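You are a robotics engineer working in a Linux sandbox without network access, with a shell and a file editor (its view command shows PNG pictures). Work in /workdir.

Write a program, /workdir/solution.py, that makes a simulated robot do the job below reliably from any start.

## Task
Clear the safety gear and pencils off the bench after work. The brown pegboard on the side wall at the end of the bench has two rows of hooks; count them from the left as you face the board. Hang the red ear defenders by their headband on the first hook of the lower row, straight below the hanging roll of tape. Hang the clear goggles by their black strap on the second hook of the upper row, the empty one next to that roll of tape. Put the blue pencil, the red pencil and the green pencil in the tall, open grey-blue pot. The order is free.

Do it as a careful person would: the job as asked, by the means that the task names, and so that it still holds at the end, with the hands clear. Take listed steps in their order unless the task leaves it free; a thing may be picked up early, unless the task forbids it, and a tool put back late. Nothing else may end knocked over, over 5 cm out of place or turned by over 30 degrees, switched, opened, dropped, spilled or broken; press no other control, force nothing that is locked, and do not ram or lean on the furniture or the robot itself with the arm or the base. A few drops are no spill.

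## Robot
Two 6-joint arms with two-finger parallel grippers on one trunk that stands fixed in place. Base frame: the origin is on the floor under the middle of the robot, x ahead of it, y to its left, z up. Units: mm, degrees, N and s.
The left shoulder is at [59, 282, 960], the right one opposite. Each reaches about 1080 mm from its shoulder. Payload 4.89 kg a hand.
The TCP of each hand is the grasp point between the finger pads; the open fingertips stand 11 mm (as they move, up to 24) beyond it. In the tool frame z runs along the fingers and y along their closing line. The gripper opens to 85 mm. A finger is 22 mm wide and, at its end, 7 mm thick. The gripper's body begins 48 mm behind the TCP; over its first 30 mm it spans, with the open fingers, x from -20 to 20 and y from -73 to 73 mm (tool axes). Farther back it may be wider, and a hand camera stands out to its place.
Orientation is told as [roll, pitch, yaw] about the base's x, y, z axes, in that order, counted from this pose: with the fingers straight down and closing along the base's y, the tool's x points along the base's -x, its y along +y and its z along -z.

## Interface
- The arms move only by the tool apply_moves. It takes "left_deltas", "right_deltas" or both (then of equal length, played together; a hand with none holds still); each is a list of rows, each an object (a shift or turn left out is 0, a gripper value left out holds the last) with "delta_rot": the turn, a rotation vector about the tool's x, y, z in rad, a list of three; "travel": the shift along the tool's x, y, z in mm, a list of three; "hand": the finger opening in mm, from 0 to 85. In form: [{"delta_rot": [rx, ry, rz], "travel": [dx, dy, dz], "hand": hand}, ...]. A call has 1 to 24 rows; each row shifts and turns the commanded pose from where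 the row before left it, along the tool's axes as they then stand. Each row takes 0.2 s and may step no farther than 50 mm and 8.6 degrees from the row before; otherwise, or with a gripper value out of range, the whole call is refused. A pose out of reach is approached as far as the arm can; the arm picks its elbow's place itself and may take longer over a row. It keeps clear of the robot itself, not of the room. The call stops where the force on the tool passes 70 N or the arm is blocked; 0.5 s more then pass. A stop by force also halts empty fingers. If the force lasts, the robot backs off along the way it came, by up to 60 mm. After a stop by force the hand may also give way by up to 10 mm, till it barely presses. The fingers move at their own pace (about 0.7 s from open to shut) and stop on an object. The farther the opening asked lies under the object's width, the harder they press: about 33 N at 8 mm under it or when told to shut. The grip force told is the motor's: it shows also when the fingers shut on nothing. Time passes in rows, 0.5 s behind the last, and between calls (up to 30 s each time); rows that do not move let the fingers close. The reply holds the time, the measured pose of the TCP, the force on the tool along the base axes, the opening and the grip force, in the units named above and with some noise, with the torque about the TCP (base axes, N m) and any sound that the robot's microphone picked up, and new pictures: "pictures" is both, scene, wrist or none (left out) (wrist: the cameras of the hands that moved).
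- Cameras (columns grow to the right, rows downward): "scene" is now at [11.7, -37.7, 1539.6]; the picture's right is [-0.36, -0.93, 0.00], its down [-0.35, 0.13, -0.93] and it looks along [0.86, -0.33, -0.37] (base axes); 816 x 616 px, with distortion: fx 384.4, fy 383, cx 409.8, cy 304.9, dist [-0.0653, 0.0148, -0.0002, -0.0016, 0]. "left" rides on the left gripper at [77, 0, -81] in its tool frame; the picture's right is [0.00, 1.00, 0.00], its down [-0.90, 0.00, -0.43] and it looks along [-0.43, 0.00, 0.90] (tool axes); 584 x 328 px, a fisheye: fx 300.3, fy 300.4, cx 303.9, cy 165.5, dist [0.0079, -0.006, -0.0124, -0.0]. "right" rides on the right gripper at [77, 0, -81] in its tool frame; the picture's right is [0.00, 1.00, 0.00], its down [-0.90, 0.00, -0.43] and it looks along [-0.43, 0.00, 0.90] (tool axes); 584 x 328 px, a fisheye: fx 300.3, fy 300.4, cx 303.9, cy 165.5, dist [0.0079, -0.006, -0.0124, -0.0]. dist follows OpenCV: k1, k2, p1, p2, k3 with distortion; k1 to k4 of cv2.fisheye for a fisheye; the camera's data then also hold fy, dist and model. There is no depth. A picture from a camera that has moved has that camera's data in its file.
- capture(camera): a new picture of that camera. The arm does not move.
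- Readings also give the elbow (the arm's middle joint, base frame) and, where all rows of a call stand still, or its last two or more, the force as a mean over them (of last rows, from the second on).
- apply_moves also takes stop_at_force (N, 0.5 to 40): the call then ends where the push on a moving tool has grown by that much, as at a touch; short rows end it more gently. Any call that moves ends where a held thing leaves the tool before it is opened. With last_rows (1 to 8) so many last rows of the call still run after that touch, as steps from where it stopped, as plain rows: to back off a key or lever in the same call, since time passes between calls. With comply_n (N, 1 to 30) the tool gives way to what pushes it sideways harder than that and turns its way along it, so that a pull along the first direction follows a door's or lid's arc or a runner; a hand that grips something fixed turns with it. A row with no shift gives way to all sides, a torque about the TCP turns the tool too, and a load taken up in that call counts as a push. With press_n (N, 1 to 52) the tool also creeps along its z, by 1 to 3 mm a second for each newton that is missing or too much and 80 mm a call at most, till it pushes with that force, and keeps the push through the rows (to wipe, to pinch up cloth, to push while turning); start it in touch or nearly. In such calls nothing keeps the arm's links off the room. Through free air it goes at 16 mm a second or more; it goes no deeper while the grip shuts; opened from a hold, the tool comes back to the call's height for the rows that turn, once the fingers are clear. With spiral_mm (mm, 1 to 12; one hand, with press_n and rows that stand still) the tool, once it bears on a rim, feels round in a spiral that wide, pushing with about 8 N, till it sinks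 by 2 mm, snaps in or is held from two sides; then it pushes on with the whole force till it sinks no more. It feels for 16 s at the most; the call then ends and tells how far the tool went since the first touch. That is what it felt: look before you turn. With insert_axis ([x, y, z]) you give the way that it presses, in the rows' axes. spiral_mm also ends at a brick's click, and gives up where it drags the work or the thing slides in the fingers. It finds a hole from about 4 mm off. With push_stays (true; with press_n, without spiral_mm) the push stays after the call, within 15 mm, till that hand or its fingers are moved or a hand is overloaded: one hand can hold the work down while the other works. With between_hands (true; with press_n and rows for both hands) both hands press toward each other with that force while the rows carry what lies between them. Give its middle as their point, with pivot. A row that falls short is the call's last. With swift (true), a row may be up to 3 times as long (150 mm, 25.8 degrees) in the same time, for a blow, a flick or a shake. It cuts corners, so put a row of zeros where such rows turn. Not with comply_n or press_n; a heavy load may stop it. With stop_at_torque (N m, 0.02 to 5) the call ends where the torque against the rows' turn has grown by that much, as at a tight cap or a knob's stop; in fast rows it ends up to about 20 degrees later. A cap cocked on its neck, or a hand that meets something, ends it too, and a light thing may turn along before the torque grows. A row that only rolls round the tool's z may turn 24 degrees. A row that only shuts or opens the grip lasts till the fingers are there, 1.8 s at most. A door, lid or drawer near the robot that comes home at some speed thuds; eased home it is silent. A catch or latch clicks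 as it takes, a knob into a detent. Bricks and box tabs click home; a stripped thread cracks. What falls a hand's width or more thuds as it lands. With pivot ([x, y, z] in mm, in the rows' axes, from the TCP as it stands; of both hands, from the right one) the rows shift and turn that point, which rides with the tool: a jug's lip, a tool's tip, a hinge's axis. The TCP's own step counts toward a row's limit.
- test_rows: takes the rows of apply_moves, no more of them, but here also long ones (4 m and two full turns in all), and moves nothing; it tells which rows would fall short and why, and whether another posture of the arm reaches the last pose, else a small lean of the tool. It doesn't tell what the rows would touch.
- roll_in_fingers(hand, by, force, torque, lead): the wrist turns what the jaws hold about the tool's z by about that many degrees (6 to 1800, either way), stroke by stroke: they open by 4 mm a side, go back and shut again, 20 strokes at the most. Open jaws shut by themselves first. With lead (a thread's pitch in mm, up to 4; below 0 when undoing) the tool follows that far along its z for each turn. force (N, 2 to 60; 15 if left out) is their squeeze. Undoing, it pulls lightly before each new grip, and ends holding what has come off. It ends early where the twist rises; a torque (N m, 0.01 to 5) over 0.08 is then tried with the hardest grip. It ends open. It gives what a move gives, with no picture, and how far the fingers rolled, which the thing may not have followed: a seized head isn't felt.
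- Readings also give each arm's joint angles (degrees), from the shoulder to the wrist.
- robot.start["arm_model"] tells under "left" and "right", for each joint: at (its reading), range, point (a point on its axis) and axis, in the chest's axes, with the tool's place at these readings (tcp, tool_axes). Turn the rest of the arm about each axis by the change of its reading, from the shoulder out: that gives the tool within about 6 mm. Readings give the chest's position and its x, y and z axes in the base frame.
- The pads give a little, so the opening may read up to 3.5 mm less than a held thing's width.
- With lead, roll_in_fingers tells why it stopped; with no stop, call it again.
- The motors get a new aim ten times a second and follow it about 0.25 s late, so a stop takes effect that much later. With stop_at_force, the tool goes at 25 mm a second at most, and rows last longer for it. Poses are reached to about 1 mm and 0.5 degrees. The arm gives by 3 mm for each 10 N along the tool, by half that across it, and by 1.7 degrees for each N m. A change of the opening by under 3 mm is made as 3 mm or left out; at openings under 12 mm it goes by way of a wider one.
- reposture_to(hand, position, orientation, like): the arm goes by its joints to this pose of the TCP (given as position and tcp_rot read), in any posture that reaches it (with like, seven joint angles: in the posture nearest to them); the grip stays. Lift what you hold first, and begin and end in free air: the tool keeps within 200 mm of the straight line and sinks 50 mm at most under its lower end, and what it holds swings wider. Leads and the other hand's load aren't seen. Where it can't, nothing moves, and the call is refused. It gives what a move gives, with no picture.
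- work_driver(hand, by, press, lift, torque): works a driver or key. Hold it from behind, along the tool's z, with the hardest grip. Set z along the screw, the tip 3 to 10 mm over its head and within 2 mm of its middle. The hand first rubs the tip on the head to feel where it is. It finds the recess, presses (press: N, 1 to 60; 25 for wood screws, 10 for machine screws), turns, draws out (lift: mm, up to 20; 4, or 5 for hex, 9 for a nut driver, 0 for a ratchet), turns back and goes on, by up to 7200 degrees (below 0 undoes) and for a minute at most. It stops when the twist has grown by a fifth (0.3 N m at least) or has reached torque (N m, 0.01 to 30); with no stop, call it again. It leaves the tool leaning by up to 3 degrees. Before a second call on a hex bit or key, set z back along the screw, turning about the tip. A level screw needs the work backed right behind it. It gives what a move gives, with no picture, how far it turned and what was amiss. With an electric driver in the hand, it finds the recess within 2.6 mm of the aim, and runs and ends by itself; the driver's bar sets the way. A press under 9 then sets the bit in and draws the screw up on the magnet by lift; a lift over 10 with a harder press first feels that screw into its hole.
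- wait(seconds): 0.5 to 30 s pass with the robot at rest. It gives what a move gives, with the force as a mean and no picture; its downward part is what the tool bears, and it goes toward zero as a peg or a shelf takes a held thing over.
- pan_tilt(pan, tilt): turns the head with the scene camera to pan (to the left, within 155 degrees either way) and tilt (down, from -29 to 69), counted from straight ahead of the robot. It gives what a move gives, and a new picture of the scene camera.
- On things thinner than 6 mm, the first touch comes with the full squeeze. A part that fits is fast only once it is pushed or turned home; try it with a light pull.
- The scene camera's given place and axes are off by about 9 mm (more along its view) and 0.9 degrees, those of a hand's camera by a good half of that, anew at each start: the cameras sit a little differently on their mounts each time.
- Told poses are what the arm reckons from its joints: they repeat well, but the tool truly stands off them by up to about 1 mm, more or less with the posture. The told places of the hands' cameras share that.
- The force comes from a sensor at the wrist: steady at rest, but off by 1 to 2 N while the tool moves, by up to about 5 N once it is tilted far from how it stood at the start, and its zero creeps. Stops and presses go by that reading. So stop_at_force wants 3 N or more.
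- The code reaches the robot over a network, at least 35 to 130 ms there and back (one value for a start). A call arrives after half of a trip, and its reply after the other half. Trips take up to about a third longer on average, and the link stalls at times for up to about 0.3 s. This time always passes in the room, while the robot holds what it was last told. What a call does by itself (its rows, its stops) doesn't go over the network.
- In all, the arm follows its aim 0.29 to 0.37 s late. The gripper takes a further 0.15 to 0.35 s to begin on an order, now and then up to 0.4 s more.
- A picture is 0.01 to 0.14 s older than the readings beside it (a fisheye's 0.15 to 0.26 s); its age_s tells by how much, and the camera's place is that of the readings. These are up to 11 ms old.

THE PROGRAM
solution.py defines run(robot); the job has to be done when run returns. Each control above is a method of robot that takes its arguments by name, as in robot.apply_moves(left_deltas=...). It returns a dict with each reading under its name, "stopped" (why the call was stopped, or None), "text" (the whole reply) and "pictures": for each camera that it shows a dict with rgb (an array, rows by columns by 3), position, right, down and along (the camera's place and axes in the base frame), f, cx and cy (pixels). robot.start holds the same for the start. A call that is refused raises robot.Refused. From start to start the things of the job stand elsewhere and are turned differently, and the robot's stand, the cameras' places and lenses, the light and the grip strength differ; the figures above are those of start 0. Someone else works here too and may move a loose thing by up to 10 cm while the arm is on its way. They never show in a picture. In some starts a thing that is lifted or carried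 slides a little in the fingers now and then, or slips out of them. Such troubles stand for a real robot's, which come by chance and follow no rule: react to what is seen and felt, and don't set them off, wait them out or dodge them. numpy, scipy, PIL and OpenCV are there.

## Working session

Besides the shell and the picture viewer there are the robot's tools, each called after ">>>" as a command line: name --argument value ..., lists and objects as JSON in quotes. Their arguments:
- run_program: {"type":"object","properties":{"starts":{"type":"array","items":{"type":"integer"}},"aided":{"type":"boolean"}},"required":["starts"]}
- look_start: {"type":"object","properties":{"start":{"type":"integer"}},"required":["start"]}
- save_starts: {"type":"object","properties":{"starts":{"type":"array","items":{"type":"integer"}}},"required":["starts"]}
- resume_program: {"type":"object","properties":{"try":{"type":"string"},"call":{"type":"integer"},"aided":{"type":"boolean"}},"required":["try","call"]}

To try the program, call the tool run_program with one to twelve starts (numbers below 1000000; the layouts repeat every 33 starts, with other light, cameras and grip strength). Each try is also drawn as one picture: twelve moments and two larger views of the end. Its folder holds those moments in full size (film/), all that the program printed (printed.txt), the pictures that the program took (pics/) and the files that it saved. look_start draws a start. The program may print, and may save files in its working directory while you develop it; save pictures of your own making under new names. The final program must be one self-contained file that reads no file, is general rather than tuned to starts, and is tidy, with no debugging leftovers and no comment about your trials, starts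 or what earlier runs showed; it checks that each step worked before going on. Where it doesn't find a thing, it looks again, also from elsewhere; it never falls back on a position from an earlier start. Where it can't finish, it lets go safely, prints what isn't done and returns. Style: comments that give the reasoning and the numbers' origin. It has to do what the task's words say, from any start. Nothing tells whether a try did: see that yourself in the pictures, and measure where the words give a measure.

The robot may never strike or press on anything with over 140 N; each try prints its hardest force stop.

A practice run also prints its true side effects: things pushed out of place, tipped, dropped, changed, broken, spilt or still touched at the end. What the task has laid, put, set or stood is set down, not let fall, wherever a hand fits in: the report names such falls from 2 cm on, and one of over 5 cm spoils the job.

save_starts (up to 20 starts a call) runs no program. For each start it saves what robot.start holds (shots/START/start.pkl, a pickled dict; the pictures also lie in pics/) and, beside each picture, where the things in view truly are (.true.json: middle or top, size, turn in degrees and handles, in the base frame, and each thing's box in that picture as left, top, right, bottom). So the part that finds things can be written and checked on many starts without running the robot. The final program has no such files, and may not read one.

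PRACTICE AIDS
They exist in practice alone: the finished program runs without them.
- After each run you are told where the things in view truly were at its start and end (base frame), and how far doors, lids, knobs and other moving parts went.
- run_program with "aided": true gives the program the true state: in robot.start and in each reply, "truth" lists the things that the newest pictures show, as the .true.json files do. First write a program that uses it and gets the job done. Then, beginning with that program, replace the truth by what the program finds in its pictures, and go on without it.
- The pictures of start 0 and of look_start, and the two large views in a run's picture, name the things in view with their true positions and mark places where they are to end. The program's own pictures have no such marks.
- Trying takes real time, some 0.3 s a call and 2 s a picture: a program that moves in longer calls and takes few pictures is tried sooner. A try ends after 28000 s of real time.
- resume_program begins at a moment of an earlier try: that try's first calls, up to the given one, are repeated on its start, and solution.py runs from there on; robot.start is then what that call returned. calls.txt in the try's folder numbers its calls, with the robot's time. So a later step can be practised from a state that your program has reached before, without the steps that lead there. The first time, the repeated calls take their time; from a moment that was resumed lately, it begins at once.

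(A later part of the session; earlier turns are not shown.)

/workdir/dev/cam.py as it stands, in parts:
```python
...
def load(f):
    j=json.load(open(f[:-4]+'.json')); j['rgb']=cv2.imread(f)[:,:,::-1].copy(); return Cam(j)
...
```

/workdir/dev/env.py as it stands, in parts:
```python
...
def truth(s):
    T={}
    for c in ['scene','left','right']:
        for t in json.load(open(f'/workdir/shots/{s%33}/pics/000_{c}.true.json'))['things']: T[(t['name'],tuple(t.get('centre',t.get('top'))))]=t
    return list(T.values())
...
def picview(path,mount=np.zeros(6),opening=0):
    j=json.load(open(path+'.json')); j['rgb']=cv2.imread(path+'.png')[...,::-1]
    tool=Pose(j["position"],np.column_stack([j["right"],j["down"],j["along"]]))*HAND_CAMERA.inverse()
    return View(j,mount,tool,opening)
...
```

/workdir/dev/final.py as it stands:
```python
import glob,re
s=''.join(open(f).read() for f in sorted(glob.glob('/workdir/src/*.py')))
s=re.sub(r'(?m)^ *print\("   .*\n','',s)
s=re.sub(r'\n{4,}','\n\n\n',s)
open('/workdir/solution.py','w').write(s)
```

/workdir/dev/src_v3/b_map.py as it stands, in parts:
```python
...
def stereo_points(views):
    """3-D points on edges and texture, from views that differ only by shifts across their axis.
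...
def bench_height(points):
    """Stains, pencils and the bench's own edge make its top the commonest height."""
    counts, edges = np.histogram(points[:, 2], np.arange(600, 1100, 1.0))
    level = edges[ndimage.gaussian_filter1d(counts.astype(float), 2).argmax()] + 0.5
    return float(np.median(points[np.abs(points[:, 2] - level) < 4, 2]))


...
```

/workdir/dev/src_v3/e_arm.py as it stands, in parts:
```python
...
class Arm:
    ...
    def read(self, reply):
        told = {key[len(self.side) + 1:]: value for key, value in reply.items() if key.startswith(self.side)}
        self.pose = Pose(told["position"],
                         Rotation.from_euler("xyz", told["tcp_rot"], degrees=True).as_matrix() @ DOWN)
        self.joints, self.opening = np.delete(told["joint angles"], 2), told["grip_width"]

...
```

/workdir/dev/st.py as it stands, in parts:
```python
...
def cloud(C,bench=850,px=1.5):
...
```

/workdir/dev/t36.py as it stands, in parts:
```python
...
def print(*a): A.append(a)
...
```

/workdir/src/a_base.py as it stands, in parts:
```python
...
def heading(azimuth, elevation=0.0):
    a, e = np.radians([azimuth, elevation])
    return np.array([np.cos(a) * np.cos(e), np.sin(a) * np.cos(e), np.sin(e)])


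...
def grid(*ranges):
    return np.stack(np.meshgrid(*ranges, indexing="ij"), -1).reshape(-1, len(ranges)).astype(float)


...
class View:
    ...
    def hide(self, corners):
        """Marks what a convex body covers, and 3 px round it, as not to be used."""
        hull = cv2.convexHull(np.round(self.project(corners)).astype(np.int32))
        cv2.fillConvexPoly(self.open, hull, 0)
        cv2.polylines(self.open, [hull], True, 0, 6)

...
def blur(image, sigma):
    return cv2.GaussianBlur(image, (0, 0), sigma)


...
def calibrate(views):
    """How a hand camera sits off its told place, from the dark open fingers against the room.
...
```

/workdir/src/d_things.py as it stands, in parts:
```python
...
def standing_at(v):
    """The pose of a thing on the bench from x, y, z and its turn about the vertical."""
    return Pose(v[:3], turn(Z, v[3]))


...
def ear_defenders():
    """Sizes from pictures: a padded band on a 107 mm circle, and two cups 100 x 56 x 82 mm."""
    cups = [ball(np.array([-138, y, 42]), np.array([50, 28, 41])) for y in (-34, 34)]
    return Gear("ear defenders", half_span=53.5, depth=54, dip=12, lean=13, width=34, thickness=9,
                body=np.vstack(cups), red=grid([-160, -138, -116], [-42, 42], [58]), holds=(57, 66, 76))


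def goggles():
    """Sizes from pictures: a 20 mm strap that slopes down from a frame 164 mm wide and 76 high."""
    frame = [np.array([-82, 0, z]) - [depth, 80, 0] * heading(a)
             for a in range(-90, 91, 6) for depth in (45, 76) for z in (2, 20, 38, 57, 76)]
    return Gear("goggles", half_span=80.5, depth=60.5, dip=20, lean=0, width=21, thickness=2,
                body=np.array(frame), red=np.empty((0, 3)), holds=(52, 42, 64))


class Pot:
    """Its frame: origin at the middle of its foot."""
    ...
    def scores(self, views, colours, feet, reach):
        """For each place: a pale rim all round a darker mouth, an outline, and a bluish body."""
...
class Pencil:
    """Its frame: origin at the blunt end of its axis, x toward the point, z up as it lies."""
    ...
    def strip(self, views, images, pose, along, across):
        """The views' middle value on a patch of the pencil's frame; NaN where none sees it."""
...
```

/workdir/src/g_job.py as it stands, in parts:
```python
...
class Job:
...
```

```bash
cd /workdir && python dev/final.py && ls runs | tr '\n' ' '; df -h . | tail -1; cat > dev/surveys.py <<'EOF'
exec(open('/workdir/dev/env.py').read())
import os
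def survey_views(run):
    d=f'/workdir/runs/{run}/pics/'
    names=sorted([p.split('/')[-1][:-4] for p in glob.glob(d+'*.png') if '/000_' not in p],key=lambda s:int(s.split('_')[0]))
    sides=[n.split('_')[1] for n in names[:17]]
    if sides!=['right']*2+['left']*9+['right']*6: return None
    M={'right':calibrate([picview(d+n,opening=85) for n in names[:2]]),'left':calibrate([picview(d+n,opening=85) for n in names[2:4]])}
    return [[picview(d+n,M[n.split('_')[1]]) for n in ns] for ns in (names[4:11],names[11:17])],M,names
def clouds(run):
    f=f'/workdir/dev/clouds/{run}.pkl'
    if not os.path.exists(f):
        sv=survey_views(run)
        if sv is None: return None
        pickle.dump([stereo_points(v).astype(np.float32) for v in sv[0]],open(f,'wb'))
    return pickle.load(open(f,'rb'))
if __name__=='__main__':
    os.makedirs('/workdir/dev/clouds',exist_ok=True)
    runs=sorted(r for r in os.listdir('/workdir/runs') if r[:3] in('011','012','013','014','015','017','018','020'))
    for r in runs[int(sys.argv[1])::2]:
        t=time.time(); c=clouds(r); print(r,c and [len(x) for x in c],round(time.time()-t),flush=True)
EOF
(OMP_NUM_THREADS=1 python dev/surveys.py 0 > /tmp/s0.txt 2>&1 & OMP_NUM_THREADS=1 python dev/surveys.py 1 > /tmp/s1.txt 2>&1; wait); cat /tmp/s0.txt /tmp/s1.txt | tr '\n' ';'
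```

```text
002_start1 004_start0 005_start0 006_start10 006_start25 006_start27 006_start30 007_start0 008_start0 009_start0 010_start0 011_start0 012_start1 012_start2 013_start3 014_start14 014_start2 014_start20 014_start30 015_start35 015_start47 015_start51 015_start60 015_start62 015_start63 016_start60 017_start39 017_start49 017_start56 017_start57 017_start61 017_start96 018_start37 018_start38 018_start40 018_start41 018_start42 018_start44 018_start45 018_start46 018_start48 018_start50 018_start52 018_start54 019_start52 019_start54 020_start100 020_start102 020_start109 020_start119 020_start121 020_start123 020_start124 020_start125 020_start129 020_start130 020_start131 020_start99 021_start130 /dev/vda        252G  3.5G   78G   5% /
011_start0 None 0;012_start2 [218068, 225221] 18;014_start14 [250191, 238115] 19;014_start20 [228723, 187317] 18;015_start35 [241482, 237636] 18;015_start51 [228586, 211942] 19;015_start62 [239219, 179113] 18;017_start39 [239888, 210801] 17;017_start56 [239041, 209670] 17;017_start61 [286607, 222480] 17;018_start37 [245032, 205943] 17;018_start40 [239365, 225873] 17;018_start42 [265765, 205697] 17;018_start45 [256486, 233371] 18;018_start48 [227826, 205785] 17;018_start52 [235930, 202194] 17;020_start100 [260811, 203709] 17;020_start109 [252401, 206076] 16;020_start121 [234083, 231893] 16;020_start124 [212183, 187359] 16;020_start129 [264074, 226898] 16;020_start131 [281221, 229382] 16;012_start1 [249299, 229398] 18;013_start3 None 0;014_start2 [207564, 227024] 19;014_start30 [216953, 232206] 18;015_start47 [262003, 232482] 18;015_start60 [278145, 235929] 19;015_start63 [221343, 187039] 18;017_start49 [252359, 233246] 17;017_start57 [256078, 223782] 17;017_start96 [247153, 233445] 16;018_start38 [253148, 220033] 16;018_start41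 [236134, 216997] 17;018_start44 [240335, 204881] 17;018_start46 [245222, 251874] 17;018_start50 [263392, 237425] 16;018_start54 [257967, 231167] 15;020_start102 [258537, 224560] 17;020_start119 [266146, 220472] 17;020_start123 [251770, 220916] 16;020_start125 [283910, 211649] 17;020_start130 [240444, 238302] 16;020_start99 [245558, 187291] 15;
```

```bash
cd /workdir && cat > dev/t44.py <<'EOF'
exec(open('/workdir/dev/surveys.py').read().split("if __name__")[0])
runs=sorted(p.split('/')[-1][:-4] for p in glob.glob('/workdir/dev/clouds/*.pkl'))
def ringed(cloud,feet,tol=7):
    tree=cKDTree(cloud[np.abs(cloud[:,2]-feet[0,2]-140)<tol+1])
    def share(r): return (tree.query(feet[:,None]+[r*heading(a)+140*Z for a in range(0,360,15)],distance_upper_bound=tol)[0]<tol).mean(1)
    return share(48.5)-share(25)
for run in runs:
    s=int(run.split('start')[1]); C=clouds(run); bench=bench_height(np.vstack(C)); pot=np.array([t for t in truth(s) if 'pot' in t['name']][0]['centre'][:2])
    out=f'{run:14s} b{bench:.0f} {pot.round()}'
    for c,ys in zip(C,Job.HALVES):
        low,high=(520, min(ys) - 175), (980, max(ys) + 130)
        feet=grid(np.arange(low[0],high[0],4),np.arange(low[1],high[1],4),[bench])
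        r=ringed(c.astype(float),feet); d=np.linalg.norm(feet[:,:2]-pot,axis=1)
        near=d<20; far=d>40
        out+=f' | true {r[near].max() if near.any() else -1:.2f} other {r[far].max():.2f} {feet[far][r[far].argmax(),:2]}'
    print(out)
EOF
python dev/t44.py
```

```text
012_start1     b853 [777.  17.] | true 0.92 other 0.42 [852.  57.] | true 0.96 other 0.33 [ 840. -643.]
012_start2     b851 [803.  22.] | true 0.96 other 0.42 [860.  73.] | true 0.96 other 0.46 [ 936. -475.]
014_start14    b849 [752.  37.] | true 1.00 other 0.33 [832.  53.] | true 1.00 other 0.42 [ 912. -531.]
014_start2     b850 [803.  22.] | true 0.92 other 0.54 [908.  -7.] | true 0.92 other 0.50 [ 928. -471.]
014_start20    b850 [780.   0.] | true 1.00 other 0.38 [836.  61.] | true 0.96 other 0.38 [ 832. -459.]
014_start30    b849 [ 780. -109.] | true 0.96 other 0.29 [800. -27.] | true 0.96 other 0.50 [ 916. -643.]
015_start35    b850 [803.  22.] | true 0.83 other 0.29 [880.  13.] | true 0.92 other 0.38 [ 836. -559.]
015_start47    b850 [752.  37.] | true 0.92 other 0.54 [928.  -3.] | true 0.96 other 0.46 [ 932. -471.]
015_start51    b850 [824.  84.] | true 0.67 other 0.33 [760.  33.] | true 0.58 other 0.42 [ 960. -539.]
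015_start60    b849 [763. -28.] | true 1.00 other 0.29 [684. -47.] | true 1.00 other 0.38 [ 832. -475.]
015_start62    b853 [778.  -8.] | true 1.00 other 0.33 [760.  77.] | true 0.92 other 0.38 [ 848. -635.]
015_start63    b854 [ 780. -109.] | true 0.88 other 0.25 [708. -67.] | true 0.88 other 0.38 [ 852. -571.]
017_start39    b852 [839.  31.] | true 1.00 other 0.33 [912. -35.] | true 0.71 other 0.50 [ 892. -475.]
017_start49    b849 [697. 212.] | true 1.00 other 0.29 [724. 297.] | true -1.00 other 0.42 [ 912. -531.]
017_start56    b850 [780.   0.] | true 1.00 other 0.29 [708. -39.] | true 0.96 other 0.54 [ 928. -475.]
017_start57    b848 [759.  52.] | true 1.00 other 0.58 [920. -11.] | true 0.96 other 0.42 [ 912. -519.]
017_start61    b850 [771.  74.] | true 0.67 other 0.42 [832.  17.] | true 0.96 other 0.38 [ 920. -511.]
017_start96    b850 [ 780. -109.] | true 1.00 other 0.29 [836. -55.] | true 0.92 other 0.46 [ 916. -647.]
018_start37    b850 [780.   0.] | true 1.00 other 0.33 [832.  53.] | true 0.88 other 0.42 [ 912. -543.]
018_start38    b850 [833.  44.] | true 0.83 other 0.46 [968.  -7.] | true 0.83 other 0.33 [ 892. -647.]
018_start40    b849 [780.   0.] | true 1.00 other 0.33 [748.  81.] | true 0.96 other 0.50 [ 928. -471.]
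018_start41    b850 [840.  42.] | true 0.96 other 0.29 [772.  -3.] | true 0.79 other 0.46 [ 956. -543.]
018_start42    b852 [757. -37.] | true 0.92 other 0.42 [836. -19.] | true 0.88 other 0.38 [ 848. -667.]
018_start44    b850 [830. -50.] | true 0.92 other 0.29 [760. -87.] | true 0.88 other 0.38 [ 880. -631.]
018_start45    b851 [758.  -3.] | true 0.96 other 0.38 [764.  85.] | true 0.96 other 0.46 [ 916. -527.]
018_start46    b849 [796. -25.] | true 0.92 other 0.50 [924. -55.] | true 1.00 other 0.46 [ 932. -523.]
018_start48    b852 [831.  -4.] | true 0.92 other 0.33 [892. -55.] | true 0.88 other 0.42 [ 964. -591.]
018_start50    b848 [803.  13.] | true 1.00 other 0.38 [868.  69.] | true 0.96 other 0.46 [ 936. -471.]
018_start52    b848 [856.  41.] | true 0.88 other 0.38 [908. -27.] | true 0.88 other 0.50 [ 960. -543.]
018_start54    b850 [719. -29.] | true 1.00 other 0.50 [928. -55.] | true 1.00 other 0.42 [ 916. -591.]
020_start100   b850 [777.  17.] | true 0.92 other 0.33 [840.  57.] | true 0.75 other 0.46 [ 920. -475.]
020_start102   b853 [798. -27.] | true 1.00 other 0.33 [820.  53.] | true 0.92 other 0.38 [ 844. -483.]
020_start109   b850 [840.  29.] | true 1.00 other 0.29 [760.   5.] | true 0.79 other 0.46 [ 956. -539.]
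020_start119   b851 [780.   0.] | true 1.00 other 0.33 [844.  53.] | true 1.00 other 0.38 [ 920. -547.]
020_start121   b850 [764.  32.] | true 0.83 other 0.42 [836.  53.] | true 0.92 other 0.38 [ 836. -567.]
020_start123   b850 [759.  52.] | true 0.92 other 0.29 [724. -23.] | true 0.88 other 0.33 [ 840. -643.]
020_start124   b850 [849.  38.] | true 0.75 other 0.29 [764.  29.] | true 0.92 other 0.42 [ 956. -539.]
020_start125   b851 [771. -17.] | true 1.00 other 0.29 [716. -83.] | true 0.96 other 0.38 [ 844. -635.]
020_start129   b851 [ 780. -109.] | true 0.96 other 0.42 [848. -71.] | true 1.00 other 0.46 [ 936. -571.]
020_start130   b851 [801.   7.] | true 0.96 other 0.29 [808. -83.] | true 1.00 other 0.38 [ 916. -543.]
020_start131   b850 [762.  20.] | true 1.00 other 0.33 [840.  37.] | true 0.96 other 0.38 [ 832. -539.]
020_start99    b851 [846.  50.] | true 0.79 other 0.33 [876. -31.] | true 0.83 other 0.42 [ 896. -459.]
```

```bash
cd /workdir && cat > dev/t45.py <<'EOF'
exec(open('/workdir/dev/surveys.py').read().split("if __name__")[0])
runs=sorted(p.split('/')[-1][:-4] for p in glob.glob('/workdir/dev/clouds/*.pkl'))
os.makedirs('/workdir/dev/potmaps',exist_ok=True)
for run in runs[int(sys.argv[1])::2]:
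    s=int(run.split('start')[1]); C=clouds(run); bench=bench_height(np.vstack(C)); H,M,names=survey_views(run); pot=Pot(); out=[]
    for views,c,ys in zip(H,C,Job.HALVES):
        low,high=(520, min(ys) - 175), (980, max(ys) + 130)
        feet=grid(np.arange(low[0],high[0],4),np.arange(low[1],high[1],4),[bench])
        rough=[blur(np.log(v.rgb + 10), 1.6) for v in views]
        patch = (feet[:, 0] // 80) * 1000 + feet[:, 1] // 80
        score = np.empty(len(feet))
        for key in np.unique(patch): score[patch == key] = pot.scores(views, rough, feet[patch == key], 2.5)
        out.append((feet,score))
    pickle.dump(out,open(f'/workdir/dev/potmaps/{run}.pkl','wb'))
EOF
time (OMP_NUM_THREADS=1 python dev/t45.py 0 & OMP_NUM_THREADS=1 python dev/t45.py 1; wait)
cat > dev/t46.py <<'EOF'
exec(open('/workdir/dev/surveys.py').read().split("if __name__")[0])
runs=sorted(p.split('/')[-1][:-4] for p in glob.glob('/workdir/dev/clouds/*.pkl'))
def ring(cloud,feet,tol=7,r=48.5):
    tree=cKDTree(cloud[np.abs(cloud[:,2]-feet[0,2]-140)<tol+1])
    return (tree.query(feet[:,None]+[r*heading(a)+140*Z for a in range(0,360,15)],distance_upper_bound=tol)[0]<tol).mean(1)
for run in runs:
    s=int(run.split('start')[1]); C=clouds(run); pot=np.array([t for t in truth(s) if 'pot' in t['name']][0]['centre'][:2])
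    out=f'{run:14s}'
    for c,(feet,a) in zip(C,pickle.load(open(f'/workdir/dev/potmaps/{run}.pkl','rb'))):
        r=ring(c.astype(float),feet,8); d=np.linalg.norm(feet[:,:2]-pot,axis=1); near=d<20; far=d>40
        if not near.any(): out+=' | -'; continue
        k=np.where(near)[0][a[near].argmax()]; ok=far&(r>.6)
        out+=f' | app {a[k]:.2f} ring there {r[k]:.2f} | other app {a[far].max():.2f} {feet[far][a[far].argmax(),:2]} ringed {a[ok].max() if ok.any() else 0:.2f} n{ok.sum()}'
    print(out)
EOF
python dev/t46.py
```

```text
012_start1     | app 0.65 ring there 1.00 | other app 0.54 [976. 513.] ringed 0.00 n0 | app 0.88 ring there 1.00 | other app 0.55 [896. -95.] ringed 0.00 n0
012_start2     | app 0.65 ring there 1.00 | other app 0.51 [976. 489.] ringed 0.00 n0 | app 0.86 ring there 1.00 | other app 0.54 [892. -99.] ringed 0.00 n5
014_start14    | app 0.70 ring there 1.00 | other app 0.54 [976. 513.] ringed 0.00 n0 | app 0.89 ring there 1.00 | other app 0.54 [888. -99.] ringed 0.00 n0
014_start2     | app 0.65 ring there 1.00 | other app 0.52 [976. 489.] ringed 0.15 n3 | app 0.85 ring there 1.00 | other app 0.53 [892. -99.] ringed 0.00 n2
014_start20    | app 0.63 ring there 1.00 | other app 0.51 [976. 513.] ringed 0.00 n0 | app 0.87 ring there 1.00 | other app 0.52 [896. -91.] ringed 0.00 n0
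014_start30    | app 0.64 ring there 0.92 | other app 0.55 [972. 425.] ringed 0.00 n0 | app 0.81 ring there 1.00 | other app 0.53 [ 896. -187.] ringed 0.00 n0
015_start35    | app 0.61 ring there 0.96 | other app 0.54 [972. 501.] ringed 0.00 n0 | app 0.87 ring there 1.00 | other app 0.49 [892. -95.] ringed 0.00 n0
015_start47    | app 0.70 ring there 1.00 | other app 0.54 [904. -79.] ringed 0.00 n0 | app 0.89 ring there 0.96 | other app 0.51 [ 888. -103.] ringed 0.00 n7
015_start51    | app 0.73 ring there 1.00 | other app 0.51 [932. -75.] ringed 0.00 n0 | app 0.75 ring there 0.75 | other app 0.59 [928. -95.] ringed 0.00 n0
015_start60    | app 0.64 ring there 1.00 | other app 0.54 [976. 513.] ringed 0.00 n0 | app 0.83 ring there 1.00 | other app 0.51 [ 872. -107.] ringed 0.00 n0
015_start62    | app 0.61 ring there 1.00 | other app 0.56 [960. 501.] ringed 0.00 n0 | app 0.85 ring there 0.75 | other app 0.57 [ 876. -103.] ringed 0.00 n0
015_start63    | app 0.59 ring there 0.50 | other app 0.50 [964. 397.] ringed 0.00 n0 | app 0.70 ring there 0.79 | other app 0.53 [ 888. -191.] ringed 0.00 n0
017_start39    | app 0.68 ring there 1.00 | other app 0.51 [940. -75.] ringed 0.00 n0 | app 0.86 ring there 0.92 | other app 0.58 [936. -95.] ringed 0.00 n0
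017_start49    | app 0.84 ring there 1.00 | other app 0.54 [976. 517.] ringed 0.00 n0 | -
017_start56    | app 0.68 ring there 1.00 | other app 0.56 [976. 509.] ringed 0.00 n0 | app 0.84 ring there 0.96 | other app 0.52 [ 896. -111.] ringed 0.00 n2
017_start57    | app 0.73 ring there 1.00 | other app 0.53 [976. 497.] ringed 0.23 n7 | app 0.91 ring there 1.00 | other app 0.57 [892. -99.] ringed 0.00 n2
017_start61    | app 0.75 ring there 1.00 | other app 0.52 [976. 509.] ringed 0.00 n0 | app 0.90 ring there 1.00 | other app 0.53 [892. -95.] ringed 0.00 n0
017_start96    | app 0.65 ring there 1.00 | other app 0.52 [972. 405.] ringed 0.00 n0 | app 0.77 ring there 1.00 | other app 0.53 [ 880. -187.] ringed 0.00 n0
018_start37    | app 0.66 ring there 1.00 | other app 0.55 [976. 501.] ringed 0.00 n0 | app 0.87 ring there 1.00 | other app 0.58 [892. -99.] ringed 0.00 n0
018_start38    | app 0.68 ring there 1.00 | other app 0.53 [936. -79.] ringed 0.00 n0 | app 0.86 ring there 0.88 | other app 0.59 [928. -99.] ringed 0.00 n0
018_start40    | app 0.64 ring there 1.00 | other app 0.54 [976. 521.] ringed 0.00 n0 | app 0.88 ring there 1.00 | other app 0.53 [ 880. -103.] ringed 0.00 n6
018_start41    | app 0.65 ring there 0.96 | other app 0.48 [936. -71.] ringed 0.00 n0 | app 0.84 ring there 1.00 | other app 0.55 [ 928. -107.] ringed 0.00 n0
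018_start42    | app 0.65 ring there 1.00 | other app 0.53 [976. 465.] ringed 0.00 n0 | app 0.86 ring there 1.00 | other app 0.56 [ 892. -135.] ringed 0.00 n0
018_start44    | app 0.60 ring there 0.92 | other app 0.48 [ 936. -119.] ringed 0.00 n0 | app 0.82 ring there 1.00 | other app 0.60 [ 936. -147.] ringed 0.00 n0
018_start45    | app 0.67 ring there 1.00 | other app 0.54 [976. 505.] ringed 0.00 n0 | app 0.88 ring there 1.00 | other app 0.55 [896. -91.] ringed 0.00 n0
018_start46    | app 0.67 ring there 1.00 | other app 0.52 [ 900. -127.] ringed 0.00 n0 | app 0.85 ring there 1.00 | other app 0.55 [ 892. -143.] ringed 0.00 n0
018_start48    | app 0.70 ring there 1.00 | other app 0.52 [ 940. -123.] ringed 0.00 n0 | app 0.87 ring there 1.00 | other app 0.57 [ 932. -147.] ringed 0.00 n0
018_start50    | app 0.67 ring there 1.00 | other app 0.54 [976. 509.] ringed 0.00 n0 | app 0.86 ring there 1.00 | other app 0.50 [892. -95.] ringed 0.00 n3
018_start52    | app 0.66 ring there 0.92 | other app 0.53 [936. -75.] ringed 0.00 n0 | app 0.84 ring there 1.00 | other app 0.56 [928. -99.] ringed 0.00 n0
018_start54    | app 0.74 ring there 1.00 | other app 0.53 [976. 449.] ringed 0.18 n1 | app 0.91 ring there 1.00 | other app 0.56 [ 892. -143.] ringed 0.00 n0
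020_start100   | app 0.64 ring there 1.00 | other app 0.53 [972. 497.] ringed 0.00 n0 | app 0.80 ring there 0.62 | other app 0.54 [ 884. -115.] ringed 0.00 n1
020_start102   | app 0.59 ring there 1.00 | other app 0.52 [976. 509.] ringed 0.00 n0 | app 0.82 ring there 0.88 | other app 0.50 [888. -99.] ringed 0.00 n0
020_start109   | app 0.65 ring there 1.00 | other app 0.50 [932. -71.] ringed 0.00 n0 | app 0.87 ring there 0.96 | other app 0.57 [ 920. -103.] ringed 0.00 n0
020_start119   | app 0.66 ring there 1.00 | other app 0.52 [976. 505.] ringed 0.00 n0 | app 0.88 ring there 1.00 | other app 0.54 [888. -95.] ringed 0.00 n0
020_start121   | app 0.69 ring there 0.96 | other app 0.55 [976. 509.] ringed 0.00 n0 | app 0.90 ring there 1.00 | other app 0.54 [896. -91.] ringed 0.00 n0
020_start123   | app 0.74 ring there 1.00 | other app 0.56 [976. 505.] ringed 0.00 n0 | app 0.91 ring there 1.00 | other app 0.55 [892. -91.] ringed 0.00 n0
020_start124   | app 0.62 ring there 0.83 | other app 0.45 [932. -59.] ringed 0.00 n0 | app 0.85 ring there 0.96 | other app 0.57 [ 928. -107.] ringed 0.00 n0
020_start125   | app 0.64 ring there 1.00 | other app 0.53 [976. 501.] ringed 0.00 n0 | app 0.84 ring there 0.96 | other app 0.53 [880. -99.] ringed 0.00 n0
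020_start129   | app 0.66 ring there 1.00 | other app 0.53 [ 900. -175.] ringed 0.00 n0 | app 0.77 ring there 0.96 | other app 0.55 [ 896. -191.] ringed 0.00 n33
020_start130   | app 0.58 ring there 0.96 | other app 0.56 [976. 517.] ringed 0.00 n0 | app 0.87 ring there 1.00 | other app 0.49 [896. -99.] ringed 0.00 n0
020_start131   | app 0.66 ring there 1.00 | other app 0.55 [976. 509.] ringed 0.00 n0 | app 0.90 ring there 1.00 | other app 0.54 [892. -99.] ringed 0.00 n0
020_start99    | app 0.66 ring there 1.00 | other app 0.50 [932. -71.] ringed 0.00 n0 | app 0.86 ring there 1.00 | other app 0.56 [928. -95.] ringed 0.00 n0
real	1m27.082s
user	2m48.554s
sys	0m1.539s
```

```bash
cd /workdir && cp -r src dev/src_v4 && cat dev/ed.py && cat > dev/t47.py <<'EOF'
exec(open('/workdir/dev/surveys.py').read().split("if __name__")[0])
import io,contextlib
runs=sorted(p.split('/')[-1][:-4] for p in glob.glob('/workdir/dev/clouds/*.pkl'))
def said(f,*a):
    o=io.StringIO()
    with contextlib.redirect_stdout(o): r=f(*a)
    return r,[l for l in o.getvalue().split('\n') if 'find' in l][0].split('find ')[1]
for run in runs[int(sys.argv[1])::2]:
    s=int(run.split('start')[1]); C=clouds(run); bench=bench_height(np.vstack(C)); H,M,names=survey_views(run); out=run+':'
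    pot=Pot(); pot.pose=standing_at([*[t for t in truth(s) if 'pot' in t['name']][0]['centre'][:2],bench,0])
    halves=[(v,bench,(520, min(ys) - 175), (980, max(ys) + 130)) for v,ys in zip(H,Job.HALVES)]
    for t in [ear_defenders(),goggles()]+[Pencil(c) for c in('blue','red','green')]:
        saved=[[v.open.copy() for v in vs] for vs in H]
        if isinstance(t,Pencil):
            for v in H[0]+H[1]: v.hide(pot.pose(pot.points*[1.2,1.2,1.25]))
        for h in halves[::-1 if isinstance(t,Gear) else 1]:
            r,txt=said(t.find,*h)
            if r: break
        out+='\n  TRUE '+txt+f' {r}'
        pts=t.pose(t.points if isinstance(t,Gear) else grid([-10,185],[-12,12],[0])); 
        for v in H[0]+H[1]: v.hide(pts)
        for h in halves:
            r,txt=said(t.find,*h); out+='\n  FALSE '+txt+f' {r}'+(f' ACCEPTED {t.pose.p.round()}' if r else '')
        for vs,os_ in zip(H,saved):
            for v,o in zip(vs,os_): v.open=o
    print(out,flush=True)
EOF
(OMP_NUM_THREADS=1 python dev/t47.py 0 > /tmp/s0.txt 2>&1 & OMP_NUM_THREADS=1 python dev/t47.py 1 > /tmp/s1.txt 2>&1; wait); head -17 /tmp/s0.txt; grep -c start /tmp/s0.txt /tmp/s1.txt
```

```text
def sub(path,old,new,count=1):
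    path='/workdir/src/'+path; s=open(path).read(); assert s.count(old)==count,(path,s.count(old),old[:60]); open(path,'w').write(s.replace(old,new))
def between(path,a,b,new):
    path='/workdir/src/'+path; s=open(path).read(); assert s.count(a)==1,(s.count(a),a); i=s.index(a); j=s.index(b,i) if b else len(s); open(path,'w').write(s[:i]+new+s[j:])
A,B,C,D,E,F,G='a_base.py b_map.py c_board.py d_things.py e_arm.py f_room.py g_job.py'.split()
012_start1:
  TRUE ear defenders 1.03 0.47 True True
  FALSE ear defenders 0.39 0.34 False False
  FALSE ear defenders 0.34 0.25 False False
  TRUE goggles 0.47 0.74 True True
  FALSE goggles 0.24 0.21 False False
  FALSE goggles 0.3 0.2 False False
  TRUE blue pencil 0.29 644.0 237.0 174 True
  FALSE blue pencil 0.09 546.0 435.0 90 False
  FALSE blue pencil 0.08 1036.0 -131.0 90 False
  TRUE red pencil 0.29 764.0 -69.0 0 True
  FALSE red pencil 0.04 944.0 -13.0 144 False
  FALSE red pencil 0.07 790.0 -501.0 102 False
  TRUE green pencil 0.29 596.0 21.0 78 True
  FALSE green pencil 0.11 962.0 507.0 3 False
  FALSE green pencil 0.06 882.0 -39.0 90 False
014_start14:
/tmp/s0.txt:21
/tmp/s1.txt:21
```

```bash
cd /workdir && cat /tmp/s0.txt /tmp/s1.txt > /tmp/margins.txt; grep -c ACCEPTED /tmp/margins.txt; grep ACCEPTED /tmp/margins.txt | head; python - <<'EOF'
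import re,collections
S=collections.defaultdict(list)
for l in open('/tmp/margins.txt'):
    if 'start' in l: run=l.strip(); continue
    w=l.split(); n=[float(x) for x in re.findall(r'-?\d+\.\d+',l)]
    S[w[1],w[0],'a'].append((n[0],run))
    if w[1] in('ear','goggles'): S[w[1],w[0],'b'].append((n[1],run))
for k in sorted(S):
    v=sorted(S[k]); print(k,'lo',v[:3] if k[1]=='TRUE' else v[0][0],'hi',v[-3:] if k[1]=='FALSE' else v[-1][0])
EOF
```

```text
4
  FALSE green pencil 0.15 970.0 49.0 0 True ACCEPTED [892.  49. 853.]
  FALSE blue pencil 0.15 568.0 407.0 90 True ACCEPTED [569. 486. 855.]
  FALSE blue pencil 0.16 566.0 383.0 90 True ACCEPTED [568. 462. 855.]
  FALSE blue pencil 0.17 562.0 403.0 90 True ACCEPTED [563. 481. 854.]
('blue', 'FALSE', 'a') lo 0.06 hi [(0.15, '017_start39:'), (0.16, '018_start48:'), (0.17, '018_start38:')]
('blue', 'TRUE', 'a') lo [(0.29, '012_start1:'), (0.29, '012_start2:'), (0.29, '014_start20:')] hi 0.3
('ear', 'FALSE', 'a') lo 0.28 hi [(0.43, '017_start96:'), (0.44, '014_start30:'), (0.44, '020_start129:')]
('ear', 'FALSE', 'b') lo 0.03 hi [(0.38, '020_start124:'), (0.41, '014_start30:'), (0.41, '020_start129:')]
('ear', 'TRUE', 'a') lo [(0.9, '020_start125:'), (0.91, '015_start47:'), (0.92, '018_start38:')] hi 1.04
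('ear', 'TRUE', 'b') lo [(0.3, '015_start63:'), (0.37, '015_start62:'), (0.37, '020_start102:')] hi 0.51
('goggles', 'FALSE', 'a') lo 0.22 hi [(0.32, '014_start30:'), (0.32, '017_start96:'), (0.32, '020_start129:')]
('goggles', 'FALSE', 'b') lo 0.1 hi [(0.27, '017_start39:'), (0.27, '018_start38:'), (0.27, '018_start41:')]
('goggles', 'TRUE', 'a') lo [(0.4, '015_start63:'), (0.44, '020_start100:'), (0.45, '017_start96:')] hi 0.53
('goggles', 'TRUE', 'b') lo [(0.49, '015_start63:'), (0.59, '020_start100:'), (0.62, '015_start62:')] hi 0.86
('green', 'FALSE', 'a') lo 0.04 hi [(0.13, '020_start123:'), (0.13, '020_start125:'), (0.15, '014_start14:')]
('green', 'TRUE', 'a') lo [(0.27, '018_start44:'), (0.27, '020_start121:'), (0.28, '014_start14:')] hi 0.29
('red', 'FALSE', 'a') lo 0.04 hi [(0.12, '020_start119:'), (0.14, '018_start45:'), (0.18, '018_start44:')]
('red', 'TRUE', 'a') lo [(0.29, '012_start1:'), (0.29, '012_start2:'), (0.29, '014_start20:')] hi 0.3
```

```bash
cd /workdir && grep -E "find (blue|red|green)" runs/01[2-9]*/log.txt | awk '$5<0.27 || $6<0.27' | grep -vE "pencil 0\.(2[7-9]|3) " | cut -c6-100 | head -50; grep -n "def find" -A32 src/d_things.py | sed -n '/Looks for a thin/,$p' | head -40
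```

```text
014_start2/log.txt:[201]    find green pencil 0.12 910.8921291200701 492.1538860112382 0
014_start2/log.txt:[215]    find green pencil 0.04 548.0 61.0 90
014_start2/log.txt:[230]    find green pencil 0.12 986.0 491.0 0
014_start2/log.txt:[241]    find green pencil 0.05 880.0 -109.0 96
014_start2/log.txt:[252]    find green pencil 0.21 910.0 -133.0 123
014_start2/log.txt:[264]    find green pencil 0.05 1020.0161369832568 91.62932789251892 15
014_start2/log.txt:[276]    find green pencil 0.04 546.0 61.0 90
014_start2/log.txt:[291]    find green pencil 0.12 980.0 491.0 0
014_start2/log.txt:[302]    find green pencil 0.05 880.0 -109.0 96
014_start2/log.txt:[313]    find green pencil 0.2 920.0 -149.0 123
014_start2/log.txt:[325]    find green pencil 0.05 1021.6018511549236 91.51482719171264 15
014_start2/log.txt:[337]    find green pencil 0.05 546.0 -9.0 90
014_start2/log.txt:[352]    find green pencil 0.12 972.0 491.0 0
014_start2/log.txt:[363]    find green pencil 0.05 880.0 -109.0 96
014_start2/log.txt:[374]    find green pencil 0.2 912.0 -137.0 123
014_start2/log.txt:[386]    find green pencil 0.05 1016.3485468784224 89.59035290405689 15
014_start2/log.txt:[398]    find green pencil 0.04 546.0 61.0 90
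014_start2/log.txt:[413]    find green pencil 0.12 990.0 491.0 0
014_start2/log.txt:[424]    find green pencil 0.05 880.0 -111.0 96
014_start2/log.txt:[435]    find green pencil 0.22 908.0 -131.0 123
014_start2/log.txt:[500]    find red pencil 0.07 944.08562771378 -31.08172758467191 156
014_start2/log.txt:[514]    find red pencil 0.06 1034.0 123.0 15
014_start2/log.txt:[529]    find red pencil 0.07 740.0 669.0 66
014_start2/log.txt:[540]    find red pencil 0.07 850.0 -757.0 102
014_start2/log.txt:[551]    find red pencil 0.23 924.0 -133.0 126
014_start2/log.txt:[563]    find red pencil 0.09 1073.2388356642682 106.95272540211249 3
014_start2/log.txt:[575]    find red pencil 0.06 1036.0 125.0 15
014_start2/log.txt:[590]    find red pencil 0.07 942.0 593.0 0
014_start2/log.txt:[601]    find red pencil 0.06 852.0 -765.0 102
014_start2/log.txt:[612]    find red pencil 0.23 928.0 -139.0 126
014_start2/log.txt:[624]    find red pencil 0.11 1097.5691521627957 101.19523298831143 0
014_start2/log.txt:[636]    find red pencil 0.06 1034.0 123.0 15
014_start2/log.txt:[651]    find red pencil 0.07 946.0 593.0 177
014_start2/log.txt:[662]    find red pencil 0.06 850.0 -757.0 102
014_start2/log.txt:[673]    find red pencil 0.23 926.0 -137.0 126
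014_start20/log.txt:[283]    find green pencil 0.12 932.4995578733293 502.35731372892474 0
014_start20/log.txt:[297]    find green pencil 0.04 882.0 -205.0 75
014_start20/log.txt:[312]    find green pencil 0.13 980.0 503.0 0
014_start20/log.txt:[323]    find green pencil 0.09 884.0 -109.0 93
014_start20/log.txt:[334]    find green pencil 0.12 974.0 503.0 0
014_start20/log.txt:[350]    find green pencil 0.05 886.0 -105.0 96
014_start20/log.txt:[365]    find green pencil 0.13 972.0 503.0 0
014_start20/log.txt:[376]    find green pencil 0.08 884.0 -101.0 96
014_start20/log.txt:[387]    find green pencil 0.13 990.0 503.0 0
014_start20/log.txt:[403]    find green pencil 0.06 886.0 -99.0 99
014_start20/log.txt:[418]    find green pencil 0.12 972.0 503.0 0
014_start20/log.txt:[429]    find green pencil 0.09 884.0 -105.0 96
014_start20/log.txt:[440]    find green pencil 0.12 990.0 505.0 0
014_start20/log.txt:[456]    find green pencil 0.05 886.0 -107.0 96
014_start20/log.txt:[471]    find green pencil 0.13 972.0 503.0 0
389-        """Looks for a thin, long streak of the colour: it scores about 0.3, a paint stain 0.1."""
390-        cell = 2.0
391-        xs, ys = (np.arange(a - 90, b + 90, cell) for a, b in zip(low, high))
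392-        paints = [self.paint(v) for v in views]
393-        flat = np.nan_to_num(self.strip(views, paints, Pose((bench + self.RADIUS) * Z, np.eye(3)), xs, ys))
394-        offsets = grid(np.arange(-42, 43), np.arange(-42, 43)) * cell
395-        found = []
396-        for yaw in range(0, 180, 3):
397-            d, n = heading(yaw)[:2], heading(yaw + 90)[:2]
398-            # A streak stands out on both sides, 10 mm away; a wide patch of the colour does not.
399-            sides = [cv2.warpAffine(flat, np.column_stack([np.eye(2), s * 10 / cell * n[::-1]]), flat.shape[::-1])
400-                     for s in (-1, 1)]
401-            ridge = np.clip(flat - np.maximum(*sides), -0.1, 0.3)
402-            line = (np.abs(offsets @ d) < self.PAINTED / 2) * np.exp(-(offsets @ n / 2) ** 2)
403-            score = cv2.filter2D(ridge, -1, (line / line.sum()).reshape(85, 85), borderType=cv2.BORDER_CONSTANT)
404-            i, j = np.unravel_index(score.argmax(), score.shape)
405-            found.append((score.max(), xs[i], ys[j], yaw))
406-        score, x, y, yaw = max(found)
407-        middle = standing_at([x, y, bench + self.RADIUS, yaw])
408-        print("   find", self.name, round(score, 2), x, y, yaw)
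409-        pose = self.aligned(views, middle * Pose(-self.PAINTED / 2 * X, np.eye(3))) if score > 0.14 else None
410-        if pose is None:
411-            return False
412-        # The point is at the end where bare wood, yellower than the bench, follows the paint.
413-        channel = 1 if self.colour == "red" else 0    # one in which the paint's blur looks least like wood
414-        woods = [np.log((v.rgb[..., channel] + 15) / (v.rgb[..., 2] + 15)) for v in views]
415-
416-        def wood(end):
417-            patch = self.strip(views, woods, end, self.PAINTED + np.arange(4, 12), [-8, -1, 0, 1, 8])
418-            return np.nan_to_num(patch[:, 1:4].mean() - patch[:, ::4].mean(), nan=0.04)
419-
420-        self.pose = max(pose, pose * standing_at([self.PAINTED, 0, 0, 180]), key=wood)
```

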